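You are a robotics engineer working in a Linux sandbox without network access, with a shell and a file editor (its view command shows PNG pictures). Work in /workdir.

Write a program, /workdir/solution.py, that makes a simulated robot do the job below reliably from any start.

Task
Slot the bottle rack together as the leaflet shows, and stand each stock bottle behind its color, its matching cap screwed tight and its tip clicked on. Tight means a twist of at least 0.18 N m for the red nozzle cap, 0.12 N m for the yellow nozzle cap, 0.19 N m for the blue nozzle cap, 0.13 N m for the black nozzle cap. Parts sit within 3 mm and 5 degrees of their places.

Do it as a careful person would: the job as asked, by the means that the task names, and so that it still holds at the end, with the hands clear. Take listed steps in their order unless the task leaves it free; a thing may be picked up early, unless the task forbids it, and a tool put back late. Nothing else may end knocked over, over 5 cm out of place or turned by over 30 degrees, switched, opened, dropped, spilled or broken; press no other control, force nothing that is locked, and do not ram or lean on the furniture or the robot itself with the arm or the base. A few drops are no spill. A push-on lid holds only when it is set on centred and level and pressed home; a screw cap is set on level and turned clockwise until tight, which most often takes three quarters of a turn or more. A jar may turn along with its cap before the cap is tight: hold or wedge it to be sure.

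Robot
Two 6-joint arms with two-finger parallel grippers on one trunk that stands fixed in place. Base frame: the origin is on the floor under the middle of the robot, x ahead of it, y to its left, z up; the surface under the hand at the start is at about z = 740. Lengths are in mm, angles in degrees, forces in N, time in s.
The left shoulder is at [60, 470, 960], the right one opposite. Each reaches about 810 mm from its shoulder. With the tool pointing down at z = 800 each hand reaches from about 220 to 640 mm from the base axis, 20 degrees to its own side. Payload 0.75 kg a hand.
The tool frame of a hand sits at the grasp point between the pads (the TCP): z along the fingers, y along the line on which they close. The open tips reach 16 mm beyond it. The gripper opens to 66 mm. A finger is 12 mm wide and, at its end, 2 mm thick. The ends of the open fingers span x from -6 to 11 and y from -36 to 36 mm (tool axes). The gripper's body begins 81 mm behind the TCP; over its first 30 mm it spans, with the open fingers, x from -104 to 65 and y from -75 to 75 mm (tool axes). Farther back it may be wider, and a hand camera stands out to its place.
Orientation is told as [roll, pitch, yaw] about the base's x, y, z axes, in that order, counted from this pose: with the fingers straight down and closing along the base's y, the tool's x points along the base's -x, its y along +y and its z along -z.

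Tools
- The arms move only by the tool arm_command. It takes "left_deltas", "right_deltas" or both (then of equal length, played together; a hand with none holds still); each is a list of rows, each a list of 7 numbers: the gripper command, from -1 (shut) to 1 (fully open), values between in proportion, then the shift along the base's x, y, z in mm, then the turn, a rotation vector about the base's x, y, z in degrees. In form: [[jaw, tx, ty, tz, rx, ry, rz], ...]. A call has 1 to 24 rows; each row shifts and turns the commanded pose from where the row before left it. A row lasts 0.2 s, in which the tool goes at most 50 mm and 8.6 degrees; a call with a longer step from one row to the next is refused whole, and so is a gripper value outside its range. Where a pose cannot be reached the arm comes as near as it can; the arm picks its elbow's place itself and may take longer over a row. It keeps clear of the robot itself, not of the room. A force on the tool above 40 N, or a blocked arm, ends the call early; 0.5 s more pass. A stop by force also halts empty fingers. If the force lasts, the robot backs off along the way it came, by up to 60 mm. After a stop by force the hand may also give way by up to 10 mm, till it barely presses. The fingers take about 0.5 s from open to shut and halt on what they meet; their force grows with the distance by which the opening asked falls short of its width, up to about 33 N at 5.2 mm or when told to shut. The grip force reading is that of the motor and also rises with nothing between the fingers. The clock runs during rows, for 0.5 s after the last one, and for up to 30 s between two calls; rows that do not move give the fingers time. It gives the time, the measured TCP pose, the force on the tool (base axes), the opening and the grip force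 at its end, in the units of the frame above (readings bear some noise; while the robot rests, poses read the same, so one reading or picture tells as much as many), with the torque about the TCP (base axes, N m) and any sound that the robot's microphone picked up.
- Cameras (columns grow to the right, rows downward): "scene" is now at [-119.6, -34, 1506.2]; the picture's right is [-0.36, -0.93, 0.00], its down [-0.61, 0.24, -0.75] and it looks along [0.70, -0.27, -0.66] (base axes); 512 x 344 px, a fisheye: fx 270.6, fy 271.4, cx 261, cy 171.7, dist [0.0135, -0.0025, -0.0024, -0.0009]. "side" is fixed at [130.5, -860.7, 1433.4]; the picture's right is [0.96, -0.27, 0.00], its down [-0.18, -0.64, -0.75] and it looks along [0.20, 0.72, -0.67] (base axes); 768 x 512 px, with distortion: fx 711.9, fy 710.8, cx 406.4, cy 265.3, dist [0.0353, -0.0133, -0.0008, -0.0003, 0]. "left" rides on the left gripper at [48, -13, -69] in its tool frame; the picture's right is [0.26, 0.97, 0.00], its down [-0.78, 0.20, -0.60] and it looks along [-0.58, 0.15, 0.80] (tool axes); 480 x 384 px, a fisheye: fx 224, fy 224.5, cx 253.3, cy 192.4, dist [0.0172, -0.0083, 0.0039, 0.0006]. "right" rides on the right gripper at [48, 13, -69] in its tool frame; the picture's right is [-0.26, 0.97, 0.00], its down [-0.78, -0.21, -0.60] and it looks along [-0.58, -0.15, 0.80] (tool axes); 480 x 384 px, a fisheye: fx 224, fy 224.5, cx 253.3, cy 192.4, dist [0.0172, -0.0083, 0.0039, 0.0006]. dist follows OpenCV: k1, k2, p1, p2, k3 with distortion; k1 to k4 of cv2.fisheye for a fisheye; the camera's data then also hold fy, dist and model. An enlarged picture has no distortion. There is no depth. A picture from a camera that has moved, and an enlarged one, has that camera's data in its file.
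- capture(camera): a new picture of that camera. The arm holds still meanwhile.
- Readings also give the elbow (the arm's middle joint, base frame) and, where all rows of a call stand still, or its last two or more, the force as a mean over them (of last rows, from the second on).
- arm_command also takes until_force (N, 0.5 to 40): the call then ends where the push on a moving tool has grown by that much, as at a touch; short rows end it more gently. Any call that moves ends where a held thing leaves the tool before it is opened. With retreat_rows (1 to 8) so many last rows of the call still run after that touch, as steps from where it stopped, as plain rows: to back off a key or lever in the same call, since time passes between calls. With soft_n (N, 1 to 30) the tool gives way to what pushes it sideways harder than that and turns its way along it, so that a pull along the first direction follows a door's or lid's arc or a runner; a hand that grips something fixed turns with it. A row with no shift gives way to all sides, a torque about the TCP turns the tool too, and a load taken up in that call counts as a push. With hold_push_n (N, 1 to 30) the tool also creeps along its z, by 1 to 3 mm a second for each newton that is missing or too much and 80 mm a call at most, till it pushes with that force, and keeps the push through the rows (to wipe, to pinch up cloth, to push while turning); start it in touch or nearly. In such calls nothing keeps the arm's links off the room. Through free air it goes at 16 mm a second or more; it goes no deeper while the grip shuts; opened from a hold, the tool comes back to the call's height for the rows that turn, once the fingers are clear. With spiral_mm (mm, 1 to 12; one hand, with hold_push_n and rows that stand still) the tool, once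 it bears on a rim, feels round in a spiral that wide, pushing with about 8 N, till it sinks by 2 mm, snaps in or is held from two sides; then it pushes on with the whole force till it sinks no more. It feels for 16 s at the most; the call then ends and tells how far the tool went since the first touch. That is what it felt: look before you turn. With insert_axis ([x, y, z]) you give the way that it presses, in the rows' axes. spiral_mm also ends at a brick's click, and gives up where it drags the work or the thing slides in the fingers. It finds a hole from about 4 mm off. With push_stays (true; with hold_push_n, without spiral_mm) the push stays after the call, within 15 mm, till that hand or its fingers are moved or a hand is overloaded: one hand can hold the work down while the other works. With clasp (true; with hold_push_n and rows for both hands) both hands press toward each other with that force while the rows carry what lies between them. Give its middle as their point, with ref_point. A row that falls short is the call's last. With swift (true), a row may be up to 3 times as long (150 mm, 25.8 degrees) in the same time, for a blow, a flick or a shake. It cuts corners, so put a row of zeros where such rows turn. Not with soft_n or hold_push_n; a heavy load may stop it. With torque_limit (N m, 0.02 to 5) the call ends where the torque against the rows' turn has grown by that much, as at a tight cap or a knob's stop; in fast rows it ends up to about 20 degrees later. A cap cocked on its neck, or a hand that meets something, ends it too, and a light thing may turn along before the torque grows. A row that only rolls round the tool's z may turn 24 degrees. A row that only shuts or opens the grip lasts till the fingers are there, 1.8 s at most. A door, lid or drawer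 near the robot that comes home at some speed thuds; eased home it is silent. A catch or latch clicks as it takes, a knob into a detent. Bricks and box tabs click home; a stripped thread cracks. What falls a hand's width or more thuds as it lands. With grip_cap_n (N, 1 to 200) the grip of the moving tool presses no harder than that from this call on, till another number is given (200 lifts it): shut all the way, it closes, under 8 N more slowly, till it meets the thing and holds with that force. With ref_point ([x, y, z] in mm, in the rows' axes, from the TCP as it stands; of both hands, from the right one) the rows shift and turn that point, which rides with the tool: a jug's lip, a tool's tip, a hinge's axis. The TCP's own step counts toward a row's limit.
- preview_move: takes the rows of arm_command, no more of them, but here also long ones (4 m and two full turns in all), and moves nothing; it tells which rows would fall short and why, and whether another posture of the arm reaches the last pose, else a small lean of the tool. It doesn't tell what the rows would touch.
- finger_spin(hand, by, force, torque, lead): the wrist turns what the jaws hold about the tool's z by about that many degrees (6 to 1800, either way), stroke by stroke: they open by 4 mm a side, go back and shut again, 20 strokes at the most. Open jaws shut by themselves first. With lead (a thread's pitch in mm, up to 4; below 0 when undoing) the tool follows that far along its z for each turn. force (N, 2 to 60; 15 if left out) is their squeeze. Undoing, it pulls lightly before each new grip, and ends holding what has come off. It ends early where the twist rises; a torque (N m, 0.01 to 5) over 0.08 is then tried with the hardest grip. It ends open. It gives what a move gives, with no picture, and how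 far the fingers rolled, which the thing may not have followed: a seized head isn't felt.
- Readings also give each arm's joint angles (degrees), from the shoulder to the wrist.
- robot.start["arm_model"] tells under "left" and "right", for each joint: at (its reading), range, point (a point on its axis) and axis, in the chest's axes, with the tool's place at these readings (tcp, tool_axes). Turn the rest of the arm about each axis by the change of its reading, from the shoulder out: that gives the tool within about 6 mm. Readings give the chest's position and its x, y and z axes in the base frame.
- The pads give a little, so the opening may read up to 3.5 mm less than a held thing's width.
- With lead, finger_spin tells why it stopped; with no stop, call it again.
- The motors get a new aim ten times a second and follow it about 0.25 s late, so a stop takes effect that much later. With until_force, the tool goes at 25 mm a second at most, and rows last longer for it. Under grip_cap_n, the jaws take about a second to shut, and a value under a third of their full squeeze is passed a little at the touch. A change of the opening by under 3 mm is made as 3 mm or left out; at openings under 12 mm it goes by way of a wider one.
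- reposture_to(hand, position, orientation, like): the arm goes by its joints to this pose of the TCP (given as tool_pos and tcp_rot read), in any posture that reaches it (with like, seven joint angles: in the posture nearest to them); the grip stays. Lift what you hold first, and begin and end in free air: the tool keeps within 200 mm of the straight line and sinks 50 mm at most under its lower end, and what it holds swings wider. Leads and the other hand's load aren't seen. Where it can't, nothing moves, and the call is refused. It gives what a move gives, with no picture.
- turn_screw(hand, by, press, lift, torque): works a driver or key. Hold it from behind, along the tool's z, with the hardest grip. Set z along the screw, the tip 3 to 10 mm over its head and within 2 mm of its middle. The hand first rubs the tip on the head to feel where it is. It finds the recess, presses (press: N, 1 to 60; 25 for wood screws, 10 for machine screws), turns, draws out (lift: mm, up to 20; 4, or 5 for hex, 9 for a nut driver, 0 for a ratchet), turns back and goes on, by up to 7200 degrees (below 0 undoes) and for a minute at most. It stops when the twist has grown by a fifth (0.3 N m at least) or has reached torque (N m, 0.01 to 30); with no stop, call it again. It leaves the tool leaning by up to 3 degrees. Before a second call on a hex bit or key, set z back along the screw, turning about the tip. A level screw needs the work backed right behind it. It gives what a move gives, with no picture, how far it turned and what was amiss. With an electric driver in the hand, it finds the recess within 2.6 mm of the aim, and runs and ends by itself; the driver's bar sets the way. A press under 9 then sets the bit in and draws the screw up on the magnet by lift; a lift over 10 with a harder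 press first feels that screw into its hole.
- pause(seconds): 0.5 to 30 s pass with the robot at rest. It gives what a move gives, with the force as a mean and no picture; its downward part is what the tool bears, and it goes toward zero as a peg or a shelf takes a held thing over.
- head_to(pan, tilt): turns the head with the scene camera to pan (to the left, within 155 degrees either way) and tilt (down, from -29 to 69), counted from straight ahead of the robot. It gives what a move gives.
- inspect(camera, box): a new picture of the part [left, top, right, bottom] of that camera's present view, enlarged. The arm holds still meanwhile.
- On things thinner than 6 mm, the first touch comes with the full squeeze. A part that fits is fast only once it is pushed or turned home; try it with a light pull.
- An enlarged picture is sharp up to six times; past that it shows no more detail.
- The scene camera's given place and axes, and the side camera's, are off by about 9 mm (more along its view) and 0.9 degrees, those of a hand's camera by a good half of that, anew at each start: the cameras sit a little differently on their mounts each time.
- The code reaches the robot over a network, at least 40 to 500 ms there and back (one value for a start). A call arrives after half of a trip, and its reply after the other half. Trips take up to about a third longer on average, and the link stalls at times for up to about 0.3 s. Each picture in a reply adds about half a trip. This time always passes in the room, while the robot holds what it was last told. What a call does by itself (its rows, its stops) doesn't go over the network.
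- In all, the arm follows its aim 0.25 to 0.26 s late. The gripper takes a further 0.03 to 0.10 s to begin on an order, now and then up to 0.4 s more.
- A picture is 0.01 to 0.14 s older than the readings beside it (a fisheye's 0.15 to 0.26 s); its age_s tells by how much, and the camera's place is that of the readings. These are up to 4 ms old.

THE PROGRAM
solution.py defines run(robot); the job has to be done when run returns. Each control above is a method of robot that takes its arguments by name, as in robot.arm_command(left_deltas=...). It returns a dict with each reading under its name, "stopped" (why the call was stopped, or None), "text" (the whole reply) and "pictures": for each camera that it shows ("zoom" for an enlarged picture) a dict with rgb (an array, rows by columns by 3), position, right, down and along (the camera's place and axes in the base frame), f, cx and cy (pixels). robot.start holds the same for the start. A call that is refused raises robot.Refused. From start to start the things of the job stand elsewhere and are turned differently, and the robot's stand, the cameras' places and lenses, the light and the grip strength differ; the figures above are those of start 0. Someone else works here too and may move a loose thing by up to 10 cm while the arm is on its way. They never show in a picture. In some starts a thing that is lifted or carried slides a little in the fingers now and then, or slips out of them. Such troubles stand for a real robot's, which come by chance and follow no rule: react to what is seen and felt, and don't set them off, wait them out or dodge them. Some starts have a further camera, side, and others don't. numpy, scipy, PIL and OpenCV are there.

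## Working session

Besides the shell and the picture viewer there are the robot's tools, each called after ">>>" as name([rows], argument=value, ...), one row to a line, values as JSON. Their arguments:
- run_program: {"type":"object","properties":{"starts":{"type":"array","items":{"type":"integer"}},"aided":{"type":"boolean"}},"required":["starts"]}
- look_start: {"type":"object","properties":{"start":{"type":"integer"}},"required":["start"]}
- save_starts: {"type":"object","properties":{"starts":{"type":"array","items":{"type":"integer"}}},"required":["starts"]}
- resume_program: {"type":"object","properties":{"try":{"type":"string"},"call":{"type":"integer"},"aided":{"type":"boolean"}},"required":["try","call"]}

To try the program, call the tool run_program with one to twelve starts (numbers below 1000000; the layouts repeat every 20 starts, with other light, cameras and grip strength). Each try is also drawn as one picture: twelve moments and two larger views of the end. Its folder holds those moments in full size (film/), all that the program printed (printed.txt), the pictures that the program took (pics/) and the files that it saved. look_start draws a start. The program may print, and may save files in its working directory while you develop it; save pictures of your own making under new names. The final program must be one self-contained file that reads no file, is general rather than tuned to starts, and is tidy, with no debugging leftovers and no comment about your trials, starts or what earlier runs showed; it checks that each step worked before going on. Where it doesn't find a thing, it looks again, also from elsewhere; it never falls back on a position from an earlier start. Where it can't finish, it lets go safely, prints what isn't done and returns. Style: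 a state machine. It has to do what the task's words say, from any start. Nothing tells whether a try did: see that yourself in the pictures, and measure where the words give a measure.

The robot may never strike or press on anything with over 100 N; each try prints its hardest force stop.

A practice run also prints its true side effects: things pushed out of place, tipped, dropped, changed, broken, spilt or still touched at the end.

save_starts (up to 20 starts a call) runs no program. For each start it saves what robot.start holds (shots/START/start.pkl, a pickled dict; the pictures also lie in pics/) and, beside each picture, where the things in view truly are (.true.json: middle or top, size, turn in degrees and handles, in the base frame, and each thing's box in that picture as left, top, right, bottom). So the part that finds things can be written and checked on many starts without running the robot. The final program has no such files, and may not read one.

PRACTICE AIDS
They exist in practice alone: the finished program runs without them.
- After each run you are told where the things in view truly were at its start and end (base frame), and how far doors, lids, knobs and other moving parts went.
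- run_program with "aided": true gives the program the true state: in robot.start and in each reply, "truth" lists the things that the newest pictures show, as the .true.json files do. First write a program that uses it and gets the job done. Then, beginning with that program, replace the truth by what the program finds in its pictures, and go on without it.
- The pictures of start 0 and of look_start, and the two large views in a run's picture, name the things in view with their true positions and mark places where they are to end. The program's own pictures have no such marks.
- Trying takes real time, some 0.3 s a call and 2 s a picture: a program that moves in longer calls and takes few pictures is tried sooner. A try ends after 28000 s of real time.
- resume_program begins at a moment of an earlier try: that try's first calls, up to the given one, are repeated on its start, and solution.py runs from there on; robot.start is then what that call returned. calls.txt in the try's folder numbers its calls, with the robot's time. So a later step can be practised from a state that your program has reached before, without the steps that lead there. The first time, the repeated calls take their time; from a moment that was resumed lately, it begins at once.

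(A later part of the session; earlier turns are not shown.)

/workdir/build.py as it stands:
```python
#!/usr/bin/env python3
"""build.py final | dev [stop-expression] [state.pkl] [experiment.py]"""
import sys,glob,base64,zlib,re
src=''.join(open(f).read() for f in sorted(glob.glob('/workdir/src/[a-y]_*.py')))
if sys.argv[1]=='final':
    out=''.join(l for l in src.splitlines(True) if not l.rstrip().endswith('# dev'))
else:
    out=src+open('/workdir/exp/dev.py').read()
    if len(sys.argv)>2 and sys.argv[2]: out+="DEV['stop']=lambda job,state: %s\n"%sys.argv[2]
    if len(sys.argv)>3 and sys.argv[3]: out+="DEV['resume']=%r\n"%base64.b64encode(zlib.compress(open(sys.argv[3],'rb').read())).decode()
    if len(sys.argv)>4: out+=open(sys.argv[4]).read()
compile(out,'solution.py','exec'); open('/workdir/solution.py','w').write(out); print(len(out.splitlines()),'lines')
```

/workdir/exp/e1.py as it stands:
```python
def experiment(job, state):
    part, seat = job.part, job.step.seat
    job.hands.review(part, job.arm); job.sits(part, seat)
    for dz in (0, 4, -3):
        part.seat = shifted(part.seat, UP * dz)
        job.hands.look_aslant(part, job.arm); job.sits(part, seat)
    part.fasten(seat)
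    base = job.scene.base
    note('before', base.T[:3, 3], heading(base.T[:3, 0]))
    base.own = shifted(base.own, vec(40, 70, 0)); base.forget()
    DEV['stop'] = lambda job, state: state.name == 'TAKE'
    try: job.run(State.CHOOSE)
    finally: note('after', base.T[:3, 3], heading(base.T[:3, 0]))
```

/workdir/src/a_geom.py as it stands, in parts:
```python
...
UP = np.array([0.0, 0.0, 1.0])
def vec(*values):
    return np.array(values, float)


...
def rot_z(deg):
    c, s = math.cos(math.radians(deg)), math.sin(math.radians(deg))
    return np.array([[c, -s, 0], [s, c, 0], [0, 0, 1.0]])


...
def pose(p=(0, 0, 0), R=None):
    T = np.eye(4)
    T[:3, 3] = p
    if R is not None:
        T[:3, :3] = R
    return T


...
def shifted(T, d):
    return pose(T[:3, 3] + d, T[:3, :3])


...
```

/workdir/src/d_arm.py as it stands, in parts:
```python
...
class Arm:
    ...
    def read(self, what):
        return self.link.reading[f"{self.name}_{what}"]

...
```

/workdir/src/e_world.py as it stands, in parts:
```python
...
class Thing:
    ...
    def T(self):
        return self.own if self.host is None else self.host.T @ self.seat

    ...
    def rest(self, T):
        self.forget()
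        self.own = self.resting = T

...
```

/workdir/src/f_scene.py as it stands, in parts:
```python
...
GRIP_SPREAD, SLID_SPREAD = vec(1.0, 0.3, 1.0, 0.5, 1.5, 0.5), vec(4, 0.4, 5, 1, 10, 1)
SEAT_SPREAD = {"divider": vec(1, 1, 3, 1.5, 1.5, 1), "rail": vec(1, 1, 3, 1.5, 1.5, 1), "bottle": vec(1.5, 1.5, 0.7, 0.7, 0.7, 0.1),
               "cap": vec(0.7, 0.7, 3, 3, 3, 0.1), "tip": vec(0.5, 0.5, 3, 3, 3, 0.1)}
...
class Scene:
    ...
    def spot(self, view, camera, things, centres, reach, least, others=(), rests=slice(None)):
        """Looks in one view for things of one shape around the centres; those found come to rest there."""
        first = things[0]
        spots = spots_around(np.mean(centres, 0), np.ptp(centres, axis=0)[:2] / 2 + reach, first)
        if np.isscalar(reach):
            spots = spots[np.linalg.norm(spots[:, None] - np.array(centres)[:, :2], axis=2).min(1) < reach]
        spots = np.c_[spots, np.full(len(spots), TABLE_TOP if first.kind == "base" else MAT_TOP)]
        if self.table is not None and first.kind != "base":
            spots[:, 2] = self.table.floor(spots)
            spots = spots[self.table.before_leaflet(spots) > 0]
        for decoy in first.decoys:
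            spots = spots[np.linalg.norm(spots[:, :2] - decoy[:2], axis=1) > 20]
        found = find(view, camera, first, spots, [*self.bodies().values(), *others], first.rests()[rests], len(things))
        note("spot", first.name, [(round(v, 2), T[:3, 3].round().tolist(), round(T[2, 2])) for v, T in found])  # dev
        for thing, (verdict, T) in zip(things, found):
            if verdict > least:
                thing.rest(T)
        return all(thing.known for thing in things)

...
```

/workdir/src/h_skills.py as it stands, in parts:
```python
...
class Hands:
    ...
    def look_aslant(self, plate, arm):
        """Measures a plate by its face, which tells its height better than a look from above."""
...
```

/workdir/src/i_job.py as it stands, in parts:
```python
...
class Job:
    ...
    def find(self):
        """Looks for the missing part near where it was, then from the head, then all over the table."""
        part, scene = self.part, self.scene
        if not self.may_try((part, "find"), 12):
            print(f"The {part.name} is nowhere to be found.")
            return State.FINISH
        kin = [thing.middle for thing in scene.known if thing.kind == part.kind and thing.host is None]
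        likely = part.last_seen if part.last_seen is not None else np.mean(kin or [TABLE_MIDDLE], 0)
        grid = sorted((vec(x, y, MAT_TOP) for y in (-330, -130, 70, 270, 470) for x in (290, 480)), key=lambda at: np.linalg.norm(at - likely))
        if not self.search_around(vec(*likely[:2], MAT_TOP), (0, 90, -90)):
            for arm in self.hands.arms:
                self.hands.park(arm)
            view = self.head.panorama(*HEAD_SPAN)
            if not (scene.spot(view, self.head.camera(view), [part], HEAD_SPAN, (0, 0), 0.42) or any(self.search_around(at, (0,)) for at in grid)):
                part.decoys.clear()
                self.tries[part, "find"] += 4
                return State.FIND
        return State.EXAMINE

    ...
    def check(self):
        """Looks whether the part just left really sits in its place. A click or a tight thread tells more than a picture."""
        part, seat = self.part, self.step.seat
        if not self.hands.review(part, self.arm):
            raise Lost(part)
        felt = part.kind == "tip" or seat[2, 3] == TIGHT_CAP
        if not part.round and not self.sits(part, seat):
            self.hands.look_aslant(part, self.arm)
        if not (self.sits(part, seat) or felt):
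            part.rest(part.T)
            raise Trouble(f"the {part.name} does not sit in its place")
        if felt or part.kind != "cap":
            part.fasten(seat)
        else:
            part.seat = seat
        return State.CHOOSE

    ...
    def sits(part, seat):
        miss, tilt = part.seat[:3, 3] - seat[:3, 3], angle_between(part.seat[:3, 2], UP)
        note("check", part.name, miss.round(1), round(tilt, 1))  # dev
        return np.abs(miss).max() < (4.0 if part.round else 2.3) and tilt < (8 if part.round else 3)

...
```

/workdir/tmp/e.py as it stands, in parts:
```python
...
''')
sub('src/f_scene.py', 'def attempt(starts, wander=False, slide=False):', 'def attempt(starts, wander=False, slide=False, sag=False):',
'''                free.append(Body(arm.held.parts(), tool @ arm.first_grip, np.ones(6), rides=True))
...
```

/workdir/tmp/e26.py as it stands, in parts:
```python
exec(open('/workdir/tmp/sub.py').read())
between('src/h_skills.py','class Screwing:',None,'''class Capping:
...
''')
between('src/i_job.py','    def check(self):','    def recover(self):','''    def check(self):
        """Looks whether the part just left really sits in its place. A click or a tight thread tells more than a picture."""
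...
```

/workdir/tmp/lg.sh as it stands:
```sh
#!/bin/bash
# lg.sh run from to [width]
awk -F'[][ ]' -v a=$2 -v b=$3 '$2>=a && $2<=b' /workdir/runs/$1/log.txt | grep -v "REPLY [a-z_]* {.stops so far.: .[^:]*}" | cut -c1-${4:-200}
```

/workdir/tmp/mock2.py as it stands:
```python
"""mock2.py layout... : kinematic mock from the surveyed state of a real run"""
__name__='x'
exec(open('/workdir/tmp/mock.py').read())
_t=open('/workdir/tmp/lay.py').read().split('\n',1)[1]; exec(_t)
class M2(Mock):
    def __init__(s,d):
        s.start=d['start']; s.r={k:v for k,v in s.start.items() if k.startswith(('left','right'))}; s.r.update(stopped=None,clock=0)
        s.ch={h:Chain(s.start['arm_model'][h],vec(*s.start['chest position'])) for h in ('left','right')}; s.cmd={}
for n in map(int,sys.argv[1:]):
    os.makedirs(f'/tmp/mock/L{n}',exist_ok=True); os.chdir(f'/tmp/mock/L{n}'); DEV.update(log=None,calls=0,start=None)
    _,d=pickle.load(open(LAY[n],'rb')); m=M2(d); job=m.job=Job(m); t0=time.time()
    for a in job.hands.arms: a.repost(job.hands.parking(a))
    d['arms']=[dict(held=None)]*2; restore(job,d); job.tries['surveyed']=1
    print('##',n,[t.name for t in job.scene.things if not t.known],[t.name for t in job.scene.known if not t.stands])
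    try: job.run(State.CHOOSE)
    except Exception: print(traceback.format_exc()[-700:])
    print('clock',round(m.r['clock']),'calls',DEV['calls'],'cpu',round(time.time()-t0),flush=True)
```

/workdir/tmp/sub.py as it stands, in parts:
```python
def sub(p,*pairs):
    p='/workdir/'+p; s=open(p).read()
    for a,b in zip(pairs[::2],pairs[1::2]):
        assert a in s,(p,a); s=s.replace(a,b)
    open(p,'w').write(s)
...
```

```bash
cd /workdir && tmp/lg.sh 025_start164 36 62 170 | grep -v "BIAS"; for r in "024_start142 750 762" "024_start145 561 572" "024_start147 693 705"; do set -- $r; tmp/lg.sh $1 $2 $3 150 | grep "look\|spot\|RECOVER"; done
```

```text
[36 84] calibrate left 5 True 6 [ 0.3 -0.1 -0.1 -1.1  0.3 -2.4  0.8  0.2  1.3  0.1  0.1 -5.4  2.2  2.2 -0.3 -0.3 -0.2] [0.28 0.45 0.4  0.17 0.31 0.32]
[36 84] spot red tip [(0.75, [418.0, -331.0, 754.0], 0)]
[36 84] spot yellow tip [(0.68, [410.0, -266.0, 748.0], 1)]
[36 84] spot blue tip [(0.75, [396.0, -219.0, 754.0], 0)]
[36 84] spot black tip [(0.62, [409.0, -146.0, 748.0], 1)]
[36 84] STATE CHOOSE  
[36 84] STATE SHIFT_RACK slot in divider 1 
[36 84] rack left [260. -10. 740.] -157.50000000000003 7.974185251504673 236.46056742259222 755.1912678394883
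[38 89]   look base 0.93/575 [-1.   0.4  0.8 -0.2  0.   0. ] [302]
[40 91]   look base 0.93/573 [ 0.2 -0.1  0.3 -0.1 -0.2 -0. ] [302]
[43 94]   shut base 5.5 33.2
[51 109]    REPLY arm_command {'heard': 'thud'}
[51 109]    TEXT ['heard: thud']
[53 110]   look base 0.00/575 [ 0.6 -0.5  0.1 -0.   0.   0.4] [-229, -228]
[53 110] STATE RECOVER slot in divider 1 the base is not where it was
[56 115] STATE CHOOSE  
[56 115] STATE FIND slot in divider 1 
[58 118] spot base []
[60 121] spot base []
[62 127] spot base []
[750 1347]   look base 0.83/197 [ 0.1  0.2  0.3  0.2 -0.2  0.2] | blue bottle 0.62/52 [ 0.3 -0.2  0.6  0.3 -0.4  0.2] | blue cap 0.52/93 [-0.1 -0.9  1
[754 1362]   look yellow cap 0.00/92 [ 0.9 -3.9  0.2 -0.   0.   0. ] [-37, -37]
[754 1362] STATE RECOVER set the yellow cap on the yellow cap is not where it was
[759 1372] spot yellow cap [(0.75, [479.0, -223.0, 748.0], 1)]
[761 1375] spot yellow cap [(0.85, [478.0, -223.0, 748.0], 1)]
[762 1375]   look yellow cap 1.00/45 [-0.1 -0.2 -0.6 -0.   0.1 -0. ] [27]
[565 929]   look blue cap 0.00/95 [ 0.8 -0.6  0.1 -0.  -0.   0. ] [-38, -37]
[565 929] STATE RECOVER set the blue cap on the blue cap is not where it was
[570 936] spot blue cap [(0.79, [504.0, -116.0, 748.0], 1)]
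[693 969]   look base 0.80/84 [-0.5  0.3 -1.2  0.   0.3 -0. ] | red bottle 0.69/52 [-0.6  1.8 -1.7 -0.3  0.4 -0. ] | red cap 0.95/98 [ 0.2  2.3 -1.8  
[695 975]   look yellow cap 1.00/52 [-6.7  4.3 -0.8  0.1 -0.  -0. ] [31]
[697 976]   look yellow cap 0.00/64 [ 0.   0.7 -0.   0.  -0.  -0. ] [-26, -26]
[697 976] STATE RECOVER set the yellow cap on the yellow cap is not where it was
[702 983] spot yellow cap [(0.55, [321.0, -259.0, 748.0], 1)]
[704 986] spot yellow cap [(0.8, [322.0, -259.0, 748.0], 1)]
```

```bash
cd /workdir && cat > tmp/ed.py <<'E'
exec(open('/workdir/tmp/sub.py').read())
sub('src/i_job.py','(part, "find"), 12','f"find the {part.name}", 14','self.tries[part, "find"] += 4','self.tries[f"find the {part.name}"] += 4',
'''            self.hands.look_aslant(part, self.arm)
''','''            part.seat = shifted(seat, (part.seat - seat)[:3, 3] * UP)
            self.hands.look_aslant(part, self.arm)
''','else 2.3)','else 2.5)')
sub('src/f_scene.py','''            if verdict > least:
                thing.rest(T)''','''            if verdict > least - 0.15 * bool(thing.riders):
                turned = thing.riders and thing.resting[:3, 0] @ T[:3, 0] < 0
                thing.rest(T @ pose(R=rot_z(180)) if turned else T)''',
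'''"divider": vec(1, 1, 3, 1.5, 1.5, 1), "rail": vec(1, 1, 3, 1.5, 1.5, 1),''','''"divider": vec(0.5, 0.5, 3, 1.2, 1.2, 0.5), "rail": vec(0.5, 0.5, 3, 1, 1, 0.3),''')
E
python3 tmp/ed.py; ./build.py dev "" runs/029_start199/state_0312.pkl exp/e1.py; export OMP_NUM_THREADS=1 OPENBLAS_NUM_THREADS=1; (timeout 500 python3 tmp/mock2.py 3 4 2>&1 | tail -8 | cut -c1-200)
```

```text
2749 lines
<string>:16: UserWarning: Gimbal lock detected. Setting third angle to zero since it is not possible to uniquely determine all angles.
## 3 [] ['red tip', 'black tip']
The rack is together and filled.
clock 1157 calls 528 cpu 38
## 4 [] ['red tip', 'blue tip']
The rack is together and filled.
clock 1338 calls 575 cpu 57
```

>>> resume_program(try="029_start199", call=312)

```text
start 199: the program ran to its end; ended at 572 s after 14 calls; force stops 0; side effects: none; picture: runs/033_start199/film.png
truly, at the start (base frame, mm): bottle rack base middle [478.0, 159.0, 771.0], turned -73.0 degrees; labeled front rail middle [428.0, 566.0, 773.0], turned 5.0 degrees; slotted divider middle [360.0, 489.0, 774.0], turned -85.0 degrees; slotted divider middle [365.0, 434.0, 774.0], turned -85.0 degrees; slotted divider middle [370.0, 380.0, 774.0], turned -85.0 degrees; slotted divider middle [511.0, 478.0, 774.0], turned -85.0 degrees; slotted divider middle [516.0, 424.0, 774.0], turned -85.0 degrees; red stock bottle middle [543.0, -165.0, 801.0], turned -91.0 degrees; yellow stock bottle middle [458.0, -164.0, 801.0], turned -91.0 degrees; blue stock bottle middle [541.0, -265.0, 801.0], turned -91.0 degrees; black stock bottle middle [456.0, -264.0, 801.0], turned -91.0 degrees; red nozzle cap middle [368.0, -165.0, 765.0], turned 59.0 degrees; red nozzle tip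 middle [281.0, -301.0, 757.0], turned -91.0 degrees; yellow nozzle cap middle [361.0, -302.0, 765.0], turned -91.0 degrees; yellow nozzle tip middle [291.0, -235.0, 754.0], turned 87.0 degrees; blue nozzle cap middle [374.0, -105.0, 765.0], turned 33.0 degrees
truly, at the end (base frame, mm): bottle rack base middle [371.0, 122.0, 771.0], turned 172.0 degrees; labeled front rail middle [374.0, 150.0, 777.0], turned 172.0 degrees; slotted divider middle [314.0, 129.0, 775.0], turned 172.0 degrees; slotted divider middle [371.0, 122.0, 775.0], turned 172.0 degrees; slotted divider middle [484.0, 106.0, 775.0], turned 172.0 degrees; slotted divider middle [258.0, 137.0, 775.0], turned 172.0 degrees; slotted divider middle [427.0, 114.0, 775.0], turned 172.0 degrees; red stock bottle middle [543.0, -165.0, 801.0], turned -91.0 degrees; yellow stock bottle middle [458.0, -164.0, 801.0], turned -91.0 degrees; blue stock bottle middle [541.0, -265.0, 801.0], turned -91.0 degrees; black stock bottle middle [456.0, -264.0, 801.0], turned -91.0 degrees; red nozzle cap middle [368.0, -165.0, 765.0], turned 59.0 degrees; red nozzle tip middle [281.0, -301.0, 757.0], turned -91.0 degrees; yellow nozzle cap middle [361.0, -302.0, 765.0], turned -91.0 degrees; yellow nozzle tip middle [291.0, -235.0, 754.0], turned 87.0 degrees; blue nozzle cap middle [374.0, -105.0, 765.0], turned 33.0 degrees
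```

```bash
cd /workdir && cat runs/033_start199/log.txt | cut -c1-200
```

```text
[313 0]   look base 0.89/392 [-0.1  0.1 -0.3  0.1 -0.1  0.3] | rail 0.99/178 [-0.1 -0.5  1.2 -0.5 -0.4  0.2] [296]
[313 0] check rail [-0.2  0.5  1.5] 0.7
[315 546]   look base 0.79/435 [-0.1 -1.3 -0.4 -0.3 -0.  -0.3] | rail 0.74/278 [-0.3 -0.4 -1.4 -0.   0.5 -0.1] [264]
[315 546] check rail [ 0.2 -0.2  0.7] 0.4
[317 549]   look base 0.85/428 [-0.2  0.1 -0.2 -0.3  0.   0. ] | rail 0.74/275 [-0.4  0.6 -3.7 -0.5  0.2 -0. ] [287]
[317 549] check rail [ 0.4 -0.7  1.3] 0.7
[319 551]   look base 0.79/410 [ 0.6 -0.3 -0.5 -0.3 -0.   0. ] | rail 0.79/274 [ 0.4 -0.1  2.5 -0.3 -0.1  0.1] [265]
[319 551] check rail [ 0.6 -0.8  1.4] 0.7
[319 551] before [368.94 117.51 739.53] 171.63597131082372
[319 551] STATE CHOOSE  
[319 551] STATE FIND slot in the rail 
[321 555] spot base [(0.22, [451.0, 107.0, 740.0], 1)]
[323 562] spot base [(0.49, [369.0, 119.0, 740.0], 1)]
[323 562] STATE EXAMINE slot in the rail 
[325 569] spot base [(0.36, [388.0, 116.0, 740.0], 1)]
[326 569]   look base 0.84/466 [-19.6   3.4  -0.6   0.1  -0.1  -0.1] [-5, 206]
[326 569] STATE CHOOSE  
[326 569] STATE TAKE stand the red bottle in the rack 
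[326 569] after [368.04 119.54 739.39] 171.79089761974092
[326 569] END
```

```bash
cd /workdir && ./build.py dev
```

```text
2735 lines
```

>>> run_program(starts=[200,201,203,204,206,207,208,210,212,213,214,217], aided=true)

```text
start 200: the program ran to its end; ended at 1791 s after 1198 calls; force stops 0; side effects: none; picture: runs/034_start200/film.png
truly, at the start (base frame, mm): bottle rack base middle [397.0, -34.0, 771.0], turned -54.0 degrees; labeled front rail middle [409.0, 375.0, 773.0], turned 1.0 degrees; slotted divider middle [336.0, 303.0, 774.0], turned -89.0 degrees; slotted divider middle [337.0, 248.0, 774.0], turned -89.0 degrees; slotted divider middle [338.0, 193.0, 774.0], turned -89.0 degrees; slotted divider middle [486.0, 282.0, 774.0], turned -89.0 degrees; slotted divider middle [488.0, 227.0, 774.0], turned -89.0 degrees; red stock bottle middle [500.0, -289.0, 801.0], turned -85.0 degrees; yellow stock bottle middle [415.0, -297.0, 801.0], turned -85.0 degrees; blue stock bottle middle [509.0, -388.0, 801.0], turned -85.0 degrees; black stock bottle middle [422.0, -387.0, 801.0], turned 175.0 degrees; red nozzle cap middle [322.0, -325.0, 765.0], turned -85.0 degrees; red nozzle tip middle [254.0, -452.0, 757.0], turned -85.0 degrees; yellow nozzle cap middle [333.0, -445.0, 765.0], turned -85.0 degrees; yellow nozzle tip middle [248.0, -392.0, 757.0], turned -85.0 degrees; blue nozzle cap middle [317.0, -265.0, 765.0], turned -85.0 degrees
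truly, at the end (base frame, mm): bottle rack base middle [367.0, 82.0, 771.0], turned 179.0 degrees; labeled front rail middle [367.0, 111.0, 777.0], turned -1.0 degrees; slotted divider middle [310.0, 83.0, 775.0], turned 179.0 degrees; slotted divider middle [367.0, 82.0, 775.0], turned 179.0 degrees; slotted divider middle [424.0, 81.0, 775.0], turned 179.0 degrees; slotted divider middle [253.0, 84.0, 776.0], turned 179.0 degrees; slotted divider middle [481.0, 80.0, 775.0], turned 179.0 degrees; red stock bottle middle [451.0, 82.0, 805.0], turned -43.0 degrees; yellow stock bottle middle [395.0, 81.0, 805.0], turned -17.0 degrees; blue stock bottle middle [338.0, 83.0, 805.0], turned 178.0 degrees; black stock bottle middle [281.0, 83.0, 805.0], turned 120.0 degrees; red nozzle cap middle [451.0, 82.0, 864.0], turned -71.0 degrees; red nozzle tip middle [451.0, 82.0, 875.0], turned 139.0 degrees; yellow nozzle cap middle [395.0, 81.0, 864.0], turned -26.0 degrees; yellow nozzle tip middle [395.0, 81.0, 875.0], turned 78.0 degrees; blue nozzle cap middle [338.0, 83.0, 864.0], turned -143.0 degrees
Trouble: the right hand is held up by something
The rack is together and filled.

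start 201: the program ran to its end; ended at 1510 s after 1025 calls; force stops 0; side effects: none; picture: runs/034_start201/film.png
truly, at the start (base frame, mm): bottle rack base middle [468.0, 47.0, 771.0], turned 89.0 degrees; labeled front rail middle [453.0, 477.0, 773.0], turned -11.0 degrees; slotted divider middle [367.0, 422.0, 774.0], turned -101.0 degrees; slotted divider middle [357.0, 368.0, 774.0], turned -101.0 degrees; slotted divider middle [346.0, 313.0, 774.0], turned -101.0 degrees; slotted divider middle [509.0, 369.0, 774.0], turned -101.0 degrees; slotted divider middle [499.0, 315.0, 774.0], turned -101.0 degrees; red stock bottle middle [565.0, -193.0, 801.0], turned -86.0 degrees; yellow stock bottle middle [481.0, -199.0, 801.0], turned -86.0 degrees; blue stock bottle middle [572.0, -293.0, 801.0], turned -86.0 degrees; black stock bottle middle [477.0, -307.0, 801.0], turned -119.0 degrees; red nozzle cap middle [394.0, -219.0, 765.0], turned -69.0 degrees; red nozzle tip middle [316.0, -351.0, 757.0], turned -86.0 degrees; yellow nozzle cap middle [396.0, -345.0, 765.0], turned -86.0 degrees; yellow nozzle tip middle [312.0, -291.0, 757.0], turned -86.0 degrees; blue nozzle cap middle [383.0, -166.0, 765.0], turned -86.0 degrees
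truly, at the end (base frame, mm): bottle rack base middle [377.0, 107.0, 771.0], turned 171.0 degrees; labeled front rail middle [382.0, 136.0, 777.0], turned 171.0 degrees; slotted divider middle [321.0, 117.0, 775.0], turned 171.0 degrees; slotted divider middle [377.0, 108.0, 775.0], turned 170.0 degrees; slotted divider middle [433.0, 98.0, 775.0], turned 171.0 degrees; slotted divider middle [265.0, 126.0, 775.0], turned 171.0 degrees; slotted divider middle [490.0, 89.0, 775.0], turned 171.0 degrees; red stock bottle middle [462.0, 93.0, 805.0], turned 135.0 degrees; yellow stock bottle middle [406.0, 104.0, 805.0], turned -100.0 degrees; blue stock bottle middle [349.0, 113.0, 805.0], turned -149.0 degrees; black stock bottle middle [292.0, 123.0, 805.0], turned -57.0 degrees; red nozzle cap middle [462.0, 93.0, 864.0], turned -59.0 degrees; red nozzle tip middle [462.0, 93.0, 876.0], turned 159.0 degrees; yellow nozzle cap middle [406.0, 104.0, 864.0], turned -56.0 degrees; yellow nozzle tip middle [406.0, 104.0, 875.0], turned 146.0 degrees; blue nozzle cap middle [349.0, 113.0, 864.0], turned -132.0 degrees
The rack is together and filled.

start 203: the program ran to its end; ended at 1315 s after 866 calls; force stops 1, the hardest at 40 N; side effects: none; picture: runs/034_start203/film.png
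truly, at the start (base frame, mm): bottle rack base middle [333.0, 15.0, 771.0], turned -142.0 degrees; labeled front rail middle [381.0, 473.0, 773.0], turned -5.0 degrees; slotted divider middle [300.0, 410.0, 774.0], turned -95.0 degrees; slotted divider middle [295.0, 355.0, 774.0], turned -95.0 degrees; slotted divider middle [290.0, 300.0, 774.0], turned -95.0 degrees; slotted divider middle [447.0, 371.0, 774.0], turned -95.0 degrees; slotted divider middle [442.0, 316.0, 774.0], turned -95.0 degrees; red stock bottle middle [515.0, -280.0, 801.0], turned -95.0 degrees; yellow stock bottle middle [431.0, -272.0, 801.0], turned -95.0 degrees; blue stock bottle middle [506.0, -380.0, 801.0], turned -95.0 degrees; black stock bottle middle [421.0, -372.0, 801.0], turned -95.0 degrees; red nozzle cap middle [334.0, -283.0, 765.0], turned -95.0 degrees; red nozzle tip middle [242.0, -408.0, 754.0], turned -166.0 degrees; yellow nozzle cap middle [323.0, -403.0, 765.0], turned -95.0 degrees; yellow nozzle tip middle [249.0, -335.0, 757.0], turned -95.0 degrees; blue nozzle cap middle [340.0, -223.0, 765.0], turned -95.0 degrees
truly, at the end (base frame, mm): bottle rack base middle [343.0, 4.0, 771.0], turned -150.0 degrees; labeled front rail middle [329.0, 29.0, 777.0], turned -150.0 degrees; slotted divider middle [244.0, -53.0, 775.0], turned -150.0 degrees; slotted divider middle [343.0, 4.0, 775.0], turned -150.0 degrees; slotted divider middle [392.0, 32.0, 775.0], turned -150.0 degrees; slotted divider middle [293.0, -24.0, 775.0], turned -150.0 degrees; slotted divider middle [442.0, 61.0, 775.0], turned -150.0 degrees; red stock bottle middle [416.0, 47.0, 805.0], turned 165.0 degrees; yellow stock bottle middle [369.0, 19.0, 805.0], turned -75.0 degrees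; blue stock bottle middle [449.0, -170.0, 763.0], turned 72.0 degrees; black stock bottle middle [266.0, -38.0, 805.0], turned -45.0 degrees; red nozzle cap middle [416.0, 47.0, 869.0], turned 142.0 degrees; red nozzle tip middle [242.0, -408.0, 754.0], turned -168.0 degrees; yellow nozzle cap middle [369.0, 19.0, 869.0], turned 149.0 degrees; yellow nozzle tip middle [249.0, -335.0, 757.0], turned -95.0 degrees; blue nozzle cap middle [447.0, -101.0, 751.0], turned 168.0 degrees
Trouble: the rail's notches do not catch the dividers
Trouble: the blue cap is not where it was
Trouble: the blue cap is not where it was
Trouble: the base is not where it was
Trouble: the right arm was stopped: stopped in row 4 (right hand): the force on the tool passed its limit at 40 N (the readings are from after the stop); the commanded pose is now the measured one
Trouble: the blue bottle is not where it was
Trouble: the blue cap is not where it was
Trouble: the blue bottle is not where it was
Trouble: the blue cap is not where it was
Trouble: the blue cap is not where it was
Trouble: the blue cap is not where it was
Trouble: the blue cap is not where it was
Trouble: the fingers did not close on the blue cap
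Trouble: the blue cap is not where it was
Trouble: the blue cap is not where it was
Trouble: the fingers did not close on the blue cap
Trouble: the blue bottle is not where it was
Not done: set the blue cap on; set the black cap on; screw the red cap tight; screw the yellow cap tight; screw the blue cap tight; screw the black cap tight; click the red tip on; click the yellow tip on; click the blue tip on; click the black tip on

start 204: the program ran to its end; ended at 1827 s after 1201 calls; force stops 0; side effects: none; picture: runs/034_start204/film.png
truly, at the start (base frame, mm): bottle rack base middle [518.0, 90.0, 771.0], turned 152.0 degrees; labeled front rail middle [578.0, 542.0, 773.0], turned 4.0 degrees; slotted divider middle [507.0, 467.0, 774.0], turned -86.0 degrees; slotted divider middle [510.0, 412.0, 774.0], turned -86.0 degrees; slotted divider middle [514.0, 357.0, 774.0], turned -86.0 degrees; slotted divider middle [658.0, 452.0, 774.0], turned -86.0 degrees; slotted divider middle [662.0, 397.0, 774.0], turned -86.0 degrees; red stock bottle middle [668.0, -185.0, 801.0], turned -90.0 degrees; yellow stock bottle middle [583.0, -185.0, 801.0], turned -90.0 degrees; blue stock bottle middle [668.0, -285.0, 801.0], turned -90.0 degrees; black stock bottle middle [584.0, -269.0, 801.0], turned -130.0 degrees; red nozzle cap middle [488.0, -205.0, 765.0], turned -90.0 degrees; red nozzle tip middle [408.0, -325.0, 757.0], turned -90.0 degrees; yellow nozzle cap middle [495.0, -313.0, 765.0], turned 100.0 degrees; yellow nozzle tip middle [408.0, -265.0, 757.0], turned -90.0 degrees; blue nozzle cap middle [488.0, -145.0, 765.0], turned -90.0 degrees
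truly, at the end (base frame, mm): bottle rack base middle [447.0, 116.0, 771.0], turned -127.0 degrees; labeled front rail middle [424.0, 133.0, 777.0], turned -127.0 degrees; slotted divider middle [412.0, 70.0, 775.0], turned -127.0 degrees; slotted divider middle [481.0, 162.0, 775.0], turned -127.0 degrees; slotted divider middle [515.0, 208.0, 775.0], turned -127.0 degrees; slotted divider middle [379.0, 25.0, 775.0], turned -127.0 degrees; slotted divider middle [447.0, 116.0, 775.0], turned -127.0 degrees; red stock bottle middle [498.0, 185.0, 805.0], turned 158.0 degrees; yellow stock bottle middle [465.0, 139.0, 805.0], turned 167.0 degrees; blue stock bottle middle [429.0, 95.0, 805.0], turned 22.0 degrees; black stock bottle middle [397.0, 48.0, 805.0], turned 22.0 degrees; red nozzle cap middle [498.0, 185.0, 864.0], turned -98.0 degrees; red nozzle tip middle [498.0, 185.0, 875.0], turned -52.0 degrees; yellow nozzle cap middle [465.0, 139.0, 864.0], turned -120.0 degrees; yellow nozzle tip middle [465.0, 139.0, 875.0], turned -36.0 degrees; blue nozzle cap middle [429.0, 95.0, 864.0], turned -129.0 degrees
The rack is together and filled.

start 206: the program ran to its end; ended at 1536 s after 1037 calls; force stops 0; side effects: none; picture: runs/034_start206/film.png
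truly, at the start (base frame, mm): bottle rack base middle [372.0, 121.0, 771.0], turned 81.0 degrees; labeled front rail middle [450.0, 528.0, 773.0], turned -1.0 degrees; slotted divider middle [374.0, 460.0, 774.0], turned -91.0 degrees; slotted divider middle [373.0, 405.0, 774.0], turned -91.0 degrees; slotted divider middle [372.0, 350.0, 774.0], turned -91.0 degrees; slotted divider middle [524.0, 432.0, 774.0], turned -91.0 degrees; slotted divider middle [522.0, 377.0, 774.0], turned -91.0 degrees; red stock bottle middle [574.0, -116.0, 801.0], turned -90.0 degrees; yellow stock bottle middle [472.0, -115.0, 801.0], turned -120.0 degrees; blue stock bottle middle [574.0, -216.0, 801.0], turned -90.0 degrees; black stock bottle middle [478.0, -196.0, 801.0], turned 8.0 degrees; red nozzle cap middle [394.0, -135.0, 765.0], turned -90.0 degrees; red nozzle tip middle [314.0, -254.0, 757.0], turned -90.0 degrees; yellow nozzle cap middle [394.0, -255.0, 765.0], turned -90.0 degrees; yellow nozzle tip middle [314.0, -194.0, 757.0], turned -90.0 degrees; blue nozzle cap middle [395.0, -75.0, 765.0], turned -90.0 degrees
truly, at the end (base frame, mm): bottle rack base middle [370.0, 126.0, 771.0], turned 174.0 degrees; labeled front rail middle [373.0, 155.0, 777.0], turned 174.0 degrees; slotted divider middle [313.0, 132.0, 775.0], turned 174.0 degrees; slotted divider middle [370.0, 126.0, 775.0], turned 174.0 degrees; slotted divider middle [483.0, 113.0, 775.0], turned 174.0 degrees; slotted divider middle [256.0, 139.0, 775.0], turned 174.0 degrees; slotted divider middle [426.0, 120.0, 775.0], turned 174.0 degrees; red stock bottle middle [457.0, 116.0, 805.0], turned -171.0 degrees; yellow stock bottle middle [397.0, 122.0, 805.0], turned -158.0 degrees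; blue stock bottle middle [342.0, 131.0, 805.0], turned 118.0 degrees; black stock bottle middle [284.0, 134.0, 805.0], turned 8.0 degrees; red nozzle cap middle [457.0, 116.0, 864.0], turned 175.0 degrees; red nozzle tip middle [457.0, 116.0, 875.0], turned 141.0 degrees; yellow nozzle cap middle [397.0, 122.0, 864.0], turned -67.0 degrees; yellow nozzle tip middle [397.0, 122.0, 875.0], turned 126.0 degrees; blue nozzle cap middle [342.0, 131.0, 864.0], turned 28.0 degrees
Trouble: the black cap is not where it was
The rack is together and filled.

start 207: the program ran to its end; ended at 1634 s after 918 calls; force stops 0; side effects: none; picture: runs/034_start207/film.png
truly, at the start (base frame, mm): bottle rack base middle [393.0, 174.0, 771.0], turned 62.0 degrees; labeled front rail middle [443.0, 595.0, 773.0], turned 0.0 degrees; slotted divider middle [368.0, 524.0, 774.0], turned -90.0 degrees; slotted divider middle [368.0, 469.0, 774.0], turned -90.0 degrees; slotted divider middle [368.0, 414.0, 774.0], turned -90.0 degrees; slotted divider middle [518.0, 500.0, 774.0], turned -90.0 degrees; slotted divider middle [518.0, 445.0, 774.0], turned -90.0 degrees; red stock bottle middle [551.0, -151.0, 801.0], turned -90.0 degrees; yellow stock bottle middle [466.0, -150.0, 801.0], turned -90.0 degrees; blue stock bottle middle [557.0, -237.0, 801.0], turned 46.0 degrees; black stock bottle middle [466.0, -250.0, 801.0], turned -90.0 degrees; red nozzle cap middle [356.0, -157.0, 765.0], turned 89.0 degrees; red nozzle tip middle [290.0, -289.0, 757.0], turned -90.0 degrees; yellow nozzle cap middle [370.0, -290.0, 765.0], turned -90.0 degrees; yellow nozzle tip middle [291.0, -229.0, 757.0], turned -90.0 degrees; blue nozzle cap middle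 [372.0, -110.0, 765.0], turned -90.0 degrees
truly, at the end (base frame, mm): bottle rack base middle [373.0, 119.0, 771.0], turned 173.0 degrees; labeled front rail middle [377.0, 148.0, 777.0], turned 173.0 degrees; slotted divider middle [317.0, 126.0, 775.0], turned 173.0 degrees; slotted divider middle [373.0, 119.0, 775.0], turned 173.0 degrees; slotted divider middle [487.0, 106.0, 775.0], turned 173.0 degrees; slotted divider middle [260.0, 133.0, 775.0], turned 173.0 degrees; slotted divider middle [430.0, 113.0, 775.0], turned 173.0 degrees; red stock bottle middle [457.0, 111.0, 805.0], turned 92.0 degrees; yellow stock bottle middle [401.0, 116.0, 805.0], turned -116.0 degrees; blue stock bottle middle [346.0, 124.0, 805.0], turned -153.0 degrees; black stock bottle middle [287.0, 130.0, 805.0], turned -14.0 degrees; red nozzle cap middle [457.0, 111.0, 864.0], turned 16.0 degrees; red nozzle tip middle [457.0, 111.0, 875.0], turned 127.0 degrees; yellow nozzle cap middle [401.0, 116.0, 864.0], turned -84.0 degrees; yellow nozzle tip middle [401.0, 116.0, 875.0], turned 142.0 degrees; blue nozzle cap middle [346.0, 124.0, 864.0], turned -61.0 degrees
The rack is together and filled.

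start 208: the program ran to its end; ended at 2180 s after 1278 calls; force stops 0; side effects: none; picture: runs/034_start208/film.png
truly, at the start (base frame, mm): bottle rack base middle [518.0, 30.0, 771.0], turned -115.0 degrees; labeled front rail middle [468.0, 425.0, 773.0], turned 5.0 degrees; slotted divider middle [400.0, 348.0, 774.0], turned -85.0 degrees; slotted divider middle [405.0, 294.0, 774.0], turned -85.0 degrees; slotted divider middle [410.0, 239.0, 774.0], turned -85.0 degrees; slotted divider middle [551.0, 338.0, 774.0], turned -85.0 degrees; slotted divider middle [556.0, 283.0, 774.0], turned -85.0 degrees; red stock bottle middle [609.0, -252.0, 801.0], turned -84.0 degrees; yellow stock bottle middle [525.0, -260.0, 801.0], turned -84.0 degrees; blue stock bottle middle [619.0, -351.0, 801.0], turned -84.0 degrees; black stock bottle middle [524.0, -341.0, 801.0], turned -160.0 degrees; red nozzle cap middle [432.0, -289.0, 765.0], turned -84.0 degrees; red nozzle tip middle [364.0, -416.0, 757.0], turned -84.0 degrees; yellow nozzle cap middle [444.0, -408.0, 765.0], turned -84.0 degrees; yellow nozzle tip middle [358.0, -357.0, 757.0], turned -84.0 degrees; blue nozzle cap middle [440.0, -211.0, 765.0], turned 101.0 degrees
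truly, at the end (base frame, mm): bottle rack base middle [396.0, 46.0, 771.0], turned -140.0 degrees; labeled front rail middle [334.0, 32.0, 777.0], turned -140.0 degrees; slotted divider middle [352.0, 10.0, 775.0], turned -140.0 degrees; slotted divider middle [440.0, 83.0, 775.0], turned -140.0 degrees; slotted divider middle [484.0, 119.0, 775.0], turned -140.0 degrees; slotted divider middle [309.0, -26.0, 775.0], turned -140.0 degrees; slotted divider middle [396.0, 46.0, 775.0], turned -140.0 degrees; red stock bottle middle [464.0, 101.0, 805.0], turned 109.0 degrees; yellow stock bottle middle [419.0, 65.0, 805.0], turned 100.0 degrees; blue stock bottle middle [375.0, 29.0, 805.0], turned -159.0 degrees; black stock bottle middle [329.0, -8.0, 805.0], turned 114.0 degrees; red nozzle cap middle [464.0, 101.0, 864.0], turned 142.0 degrees; red nozzle tip middle [464.0, 101.0, 875.0], turned 103.0 degrees; yellow nozzle cap middle [419.0, 65.0, 864.0], turned 116.0 degrees; yellow nozzle tip middle [419.0, 65.0, 875.0], turned 103.0 degrees; blue nozzle cap middle [375.0, 29.0, 864.0], turned -44.0 degrees
The rack is together and filled.

start 210: the program ran to its end; ended at 1651 s after 988 calls; force stops 0; side effects: none; picture: runs/034_start210/film.png
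truly, at the start (base frame, mm): bottle rack base middle [439.0, 71.0, 771.0], turned 65.0 degrees; labeled front rail middle [430.0, 537.0, 773.0], turned 4.0 degrees; slotted divider middle [360.0, 462.0, 774.0], turned -86.0 degrees; slotted divider middle [364.0, 407.0, 774.0], turned -86.0 degrees; slotted divider middle [368.0, 352.0, 774.0], turned -86.0 degrees; slotted divider middle [512.0, 447.0, 774.0], turned -86.0 degrees; slotted divider middle [515.0, 392.0, 774.0], turned -86.0 degrees; red stock bottle middle [562.0, -184.0, 801.0], turned -84.0 degrees; yellow stock bottle middle [461.0, -202.0, 801.0], turned -58.0 degrees; blue stock bottle middle [572.0, -284.0, 801.0], turned -84.0 degrees; black stock bottle middle [487.0, -292.0, 801.0], turned -84.0 degrees; red nozzle cap middle [385.0, -222.0, 765.0], turned -84.0 degrees; red nozzle tip middle [317.0, -366.0, 754.0], turned -93.0 degrees; yellow nozzle cap middle [396.0, -341.0, 765.0], turned -84.0 degrees; yellow nozzle tip middle [319.0, -272.0, 754.0], turned 119.0 degrees; blue nozzle cap middle [362.0, -154.0, 765.0], turned -28.0 degrees
truly, at the end (base frame, mm): bottle rack base middle [373.0, 115.0, 771.0], turned 172.0 degrees; labeled front rail middle [377.0, 144.0, 777.0], turned 172.0 degrees; slotted divider middle [317.0, 123.0, 775.0], turned 172.0 degrees; slotted divider middle [373.0, 115.0, 775.0], turned 172.0 degrees; slotted divider middle [487.0, 100.0, 775.0], turned 172.0 degrees; slotted divider middle [260.0, 131.0, 775.0], turned 172.0 degrees; slotted divider middle [430.0, 107.0, 775.0], turned 172.0 degrees; red stock bottle middle [458.0, 105.0, 805.0], turned -118.0 degrees; yellow stock bottle middle [403.0, 110.0, 805.0], turned 7.0 degrees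; blue stock bottle middle [345.0, 119.0, 805.0], turned 68.0 degrees; black stock bottle middle [288.0, 127.0, 805.0], turned -26.0 degrees; red nozzle cap middle [458.0, 105.0, 864.0], turned -73.0 degrees; red nozzle tip middle [458.0, 105.0, 875.0], turned -110.0 degrees; yellow nozzle cap middle [403.0, 110.0, 864.0], turned 25.0 degrees; yellow nozzle tip middle [403.0, 110.0, 875.0], turned -145.0 degrees; blue nozzle cap middle [345.0, 119.0, 864.0], turned -85.0 degrees
The rack is together and filled.

start 212: the program ran to its end; ended at 1991 s after 1099 calls; force stops 0; side effects: none; picture: runs/034_start212/film.png
truly, at the start (base frame, mm): bottle rack base middle [456.0, 68.0, 771.0], turned -118.0 degrees; labeled front rail middle [437.0, 495.0, 773.0], turned 0.0 degrees; slotted divider middle [362.0, 425.0, 774.0], turned -90.0 degrees; slotted divider middle [362.0, 370.0, 774.0], turned -90.0 degrees; slotted divider middle [362.0, 315.0, 774.0], turned -90.0 degrees; slotted divider middle [512.0, 401.0, 774.0], turned -90.0 degrees; slotted divider middle [512.0, 346.0, 774.0], turned -90.0 degrees; red stock bottle middle [546.0, -178.0, 801.0], turned -90.0 degrees; yellow stock bottle middle [461.0, -178.0, 801.0], turned -90.0 degrees; blue stock bottle middle [547.0, -278.0, 801.0], turned -90.0 degrees; black stock bottle middle [443.0, -282.0, 801.0], turned 95.0 degrees; red nozzle cap middle [366.0, -198.0, 765.0], turned -90.0 degrees; red nozzle tip middle [287.0, -319.0, 757.0], turned -90.0 degrees; yellow nozzle cap middle [367.0, -318.0, 765.0], turned -90.0 degrees; yellow nozzle tip middle [286.0, -259.0, 757.0], turned -90.0 degrees; blue nozzle cap middle [375.0, -125.0, 765.0], turned -121.0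 degrees
truly, at the end (base frame, mm): bottle rack base middle [364.0, 120.0, 771.0], turned 171.0 degrees; labeled front rail middle [369.0, 148.0, 777.0], turned 171.0 degrees; slotted divider middle [308.0, 129.0, 775.0], turned 171.0 degrees; slotted divider middle [364.0, 120.0, 775.0], turned 171.0 degrees; slotted divider middle [420.0, 111.0, 775.0], turned 171.0 degrees; slotted divider middle [251.0, 138.0, 775.0], turned 171.0 degrees; slotted divider middle [476.0, 102.0, 775.0], turned 171.0 degrees; red stock bottle middle [447.0, 107.0, 805.0], turned 92.0 degrees; yellow stock bottle middle [392.0, 117.0, 805.0], turned -101.0 degrees; blue stock bottle middle [336.0, 125.0, 805.0], turned -114.0 degrees; black stock bottle middle [280.0, 133.0, 805.0], turned 172.0 degrees; red nozzle cap middle [447.0, 107.0, 864.0], turned -145.0 degrees; red nozzle tip middle [447.0, 107.0, 875.0], turned 127.0 degrees; yellow nozzle cap middle [392.0, 117.0, 864.0], turned -131.0 degrees; yellow nozzle tip middle [392.0, 117.0, 875.0], turned 66.0 degrees; blue nozzle cap middle [336.0, 125.0, 864.0], turned -117.0 degrees
Trouble: the divider does not enter its slot
Trouble: the blue bottle is not where it was
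The rack is together and filled.

start 213: the program ran to its end; ended at 1763 s after 1236 calls; force stops 0; side effects: none; picture: runs/034_start213/film.png
truly, at the start (base frame, mm): bottle rack base middle [344.0, -10.0, 771.0], turned 37.0 degrees; labeled front rail middle [375.0, 411.0, 773.0], turned -2.0 degrees; slotted divider middle [298.0, 344.0, 774.0], turned -92.0 degrees; slotted divider middle [296.0, 289.0, 774.0], turned -92.0 degrees; slotted divider middle [294.0, 234.0, 774.0], turned -92.0 degrees; slotted divider middle [447.0, 314.0, 774.0], turned -92.0 degrees; slotted divider middle [445.0, 259.0, 774.0], turned -92.0 degrees; red stock bottle middle [510.0, -235.0, 801.0], turned -88.0 degrees; yellow stock bottle middle [425.0, -239.0, 801.0], turned -88.0 degrees; blue stock bottle middle [514.0, -335.0, 801.0], turned -88.0 degrees; black stock bottle middle [429.0, -339.0, 801.0], turned -88.0 degrees; red nozzle cap middle [331.0, -262.0, 765.0], turned -88.0 degrees; red nozzle tip middle [255.0, -385.0, 757.0], turned -88.0 degrees; yellow nozzle cap middle [335.0, -382.0, 765.0], turned -88.0 degrees; yellow nozzle tip middle [253.0, -325.0, 757.0], turned -88.0 degrees; blue nozzle cap middle [329.0, -202.0, 765.0], turned -88.0 degrees
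truly, at the end (base frame, mm): bottle rack base middle [368.0, 106.0, 771.0], turned 174.0 degrees; labeled front rail middle [371.0, 135.0, 777.0], turned 174.0 degrees; slotted divider middle [312.0, 112.0, 775.0], turned 174.0 degrees; slotted divider middle [368.0, 106.0, 775.0], turned 174.0 degrees; slotted divider middle [425.0, 100.0, 775.0], turned 174.0 degrees; slotted divider middle [255.0, 118.0, 775.0], turned 174.0 degrees; slotted divider middle [481.0, 94.0, 775.0], turned 174.0 degrees; red stock bottle middle [453.0, 97.0, 805.0], turned 79.0 degrees; yellow stock bottle middle [397.0, 102.0, 805.0], turned -11.0 degrees; blue stock bottle middle [339.0, 109.0, 805.0], turned 8.0 degrees; black stock bottle middle [282.0, 115.0, 805.0], turned 7.0 degrees; red nozzle cap middle [453.0, 97.0, 864.0], turned -95.0 degrees; red nozzle tip middle [453.0, 97.0, 875.0], turned 146.0 degrees; yellow nozzle cap middle [397.0, 102.0, 864.0], turned -47.0 degrees; yellow nozzle tip middle [397.0, 102.0, 875.0], turned 155.0 degrees; blue nozzle cap middle [339.0, 109.0, 864.0], turned -81.0 degrees
Trouble: the blue tip does not go into its place
Trouble: the blue tip does not go into its place
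Trouble: the blue tip does not go into its place
The rack is together and filled.

start 214: the program ran to its end; ended at 1963 s after 1040 calls; force stops 0; side effects: none; picture: runs/034_start214/film.png
truly, at the start (base frame, mm): bottle rack base middle [371.0, 277.0, 771.0], turned 3.0 degrees; labeled front rail middle [412.0, 617.0, 773.0], turned -7.0 degrees; slotted divider middle [329.0, 557.0, 774.0], turned -97.0 degrees; slotted divider middle [322.0, 503.0, 774.0], turned -97.0 degrees; slotted divider middle [315.0, 448.0, 774.0], turned -97.0 degrees; slotted divider middle [474.0, 513.0, 774.0], turned -97.0 degrees; slotted divider middle [467.0, 459.0, 774.0], turned -97.0 degrees; red stock bottle middle [507.0, -96.0, 801.0], turned -85.0 degrees; yellow stock bottle middle [422.0, -103.0, 801.0], turned -85.0 degrees; blue stock bottle middle [508.0, -190.0, 801.0], turned 143.0 degrees; black stock bottle middle [431.0, -203.0, 801.0], turned -85.0 degrees; red nozzle cap middle [329.0, -132.0, 765.0], turned -85.0 degrees; red nozzle tip middle [260.0, -258.0, 757.0], turned -85.0 degrees; yellow nozzle cap middle [340.0, -251.0, 765.0], turned -85.0 degrees; yellow nozzle tip middle [255.0, -198.0, 757.0], turned -85.0 degrees; blue nozzle cap middle [324.0, -72.0, 765.0], turned -85.0 degrees
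truly, at the end (base frame, mm): bottle rack base middle [368.0, 116.0, 771.0], turned 172.0 degrees; labeled front rail middle [372.0, 145.0, 777.0], turned 172.0 degrees; slotted divider middle [255.0, 132.0, 775.0], turned 172.0 degrees; slotted divider middle [368.0, 116.0, 775.0], turned 172.0 degrees; slotted divider middle [425.0, 108.0, 775.0], turned 172.0 degrees; slotted divider middle [312.0, 124.0, 775.0], turned 172.0 degrees; slotted divider middle [482.0, 101.0, 775.0], turned 172.0 degrees; red stock bottle middle [455.0, 105.0, 805.0], turned 124.0 degrees; yellow stock bottle middle [396.0, 114.0, 805.0], turned -114.0 degrees; blue stock bottle middle [342.0, 121.0, 805.0], turned -78.0 degrees; black stock bottle middle [283.0, 126.0, 805.0], turned -24.0 degrees; red nozzle cap middle [455.0, 105.0, 864.0], turned 85.0 degrees; red nozzle tip middle [455.0, 105.0, 875.0], turned 116.0 degrees; yellow nozzle cap middle [396.0, 114.0, 864.0], turned -54.0 degrees; yellow nozzle tip middle [396.0, 114.0, 875.0], turned 146.0 degrees; blue nozzle cap middle [342.0, 121.0, 864.0], turned 61.0 degrees
The rack is together and filled.

start 217: the program ran to its end; ended at 2169 s after 1301 calls; force stops 0; side effects: none; picture: runs/034_start217/film.png
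truly, at the start (base frame, mm): bottle rack base middle [450.0, 40.0, 771.0], turned 83.0 degrees; labeled front rail middle [491.0, 428.0, 773.0], turned 1.0 degrees; slotted divider middle [418.0, 357.0, 774.0], turned -89.0 degrees; slotted divider middle [419.0, 302.0, 774.0], turned -89.0 degrees; slotted divider middle [420.0, 247.0, 774.0], turned -89.0 degrees; slotted divider middle [568.0, 335.0, 774.0], turned -89.0 degrees; slotted divider middle [569.0, 280.0, 774.0], turned -89.0 degrees; red stock bottle middle [613.0, -256.0, 801.0], turned -91.0 degrees; yellow stock bottle middle [528.0, -255.0, 801.0], turned -91.0 degrees; blue stock bottle middle [611.0, -356.0, 801.0], turned -91.0 degrees; black stock bottle middle [526.0, -355.0, 801.0], turned -91.0 degrees; red nozzle cap middle [431.0, -261.0, 765.0], turned 174.0 degrees; red nozzle tip middle [350.0, -391.0, 757.0], turned -91.0 degrees; yellow nozzle cap middle [430.0, -393.0, 765.0], turned -91.0 degrees; yellow nozzle tip middle [351.0, -331.0, 757.0], turned -91.0 degrees; blue nozzle cap middle [434.0, -213.0, 765.0], turned -91.0 degrees
truly, at the end (base frame, mm): bottle rack base middle [410.0, 46.0, 771.0], turned -142.0 degrees; labeled front rail middle [392.0, 69.0, 777.0], turned -142.0 degrees; slotted divider middle [365.0, 11.0, 775.0], turned -142.0 degrees; slotted divider middle [454.0, 82.0, 775.0], turned -142.0 degrees; slotted divider middle [499.0, 117.0, 775.0], turned -142.0 degrees; slotted divider middle [321.0, -25.0, 775.0], turned -142.0 degrees; slotted divider middle [410.0, 46.0, 775.0], turned -142.0 degrees; red stock bottle middle [476.0, 99.0, 805.0], turned -20.0 degrees; yellow stock bottle middle [432.0, 63.0, 805.0], turned -50.0 degrees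; blue stock bottle middle [338.0, 95.0, 792.0], turned -27.0 degrees; black stock bottle middle [343.0, -7.0, 805.0], turned -176.0 degrees; red nozzle cap middle [476.0, 99.0, 864.0], turned -8.0 degrees; red nozzle tip middle [476.0, 99.0, 875.0], turned 172.0 degrees; yellow nozzle cap middle [432.0, 63.0, 864.0], turned -171.0 degrees; yellow nozzle tip middle [432.0, 63.0, 875.0], turned 157.0 degrees; blue nozzle cap middle [309.0, 132.0, 756.0], turned 121.0 degrees
Trouble: the blue bottle is not where it was
Trouble: the blue bottle is not where it was
Trouble: the blue bottle is not where it was
Trouble: the blue bottle is not where it was
Trouble: the blue bottle is not where it was
Trouble: the blue bottle is not where it was
Trouble: the blue bottle is not where it was
Trouble: the blue bottle is not where it was
Trouble: the blue bottle is not where it was
Trouble: the blue bottle is not where it was
Trouble: the blue bottle is not where it was
Trouble: the blue bottle is not where it was
Trouble: the blue bottle is not where it was
Trouble: the blue bottle is not where it was
Trouble: the blue bottle is not where it was
The blue bottle is nowhere to be found.
Not done: stand the blue bottle in the rack
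```

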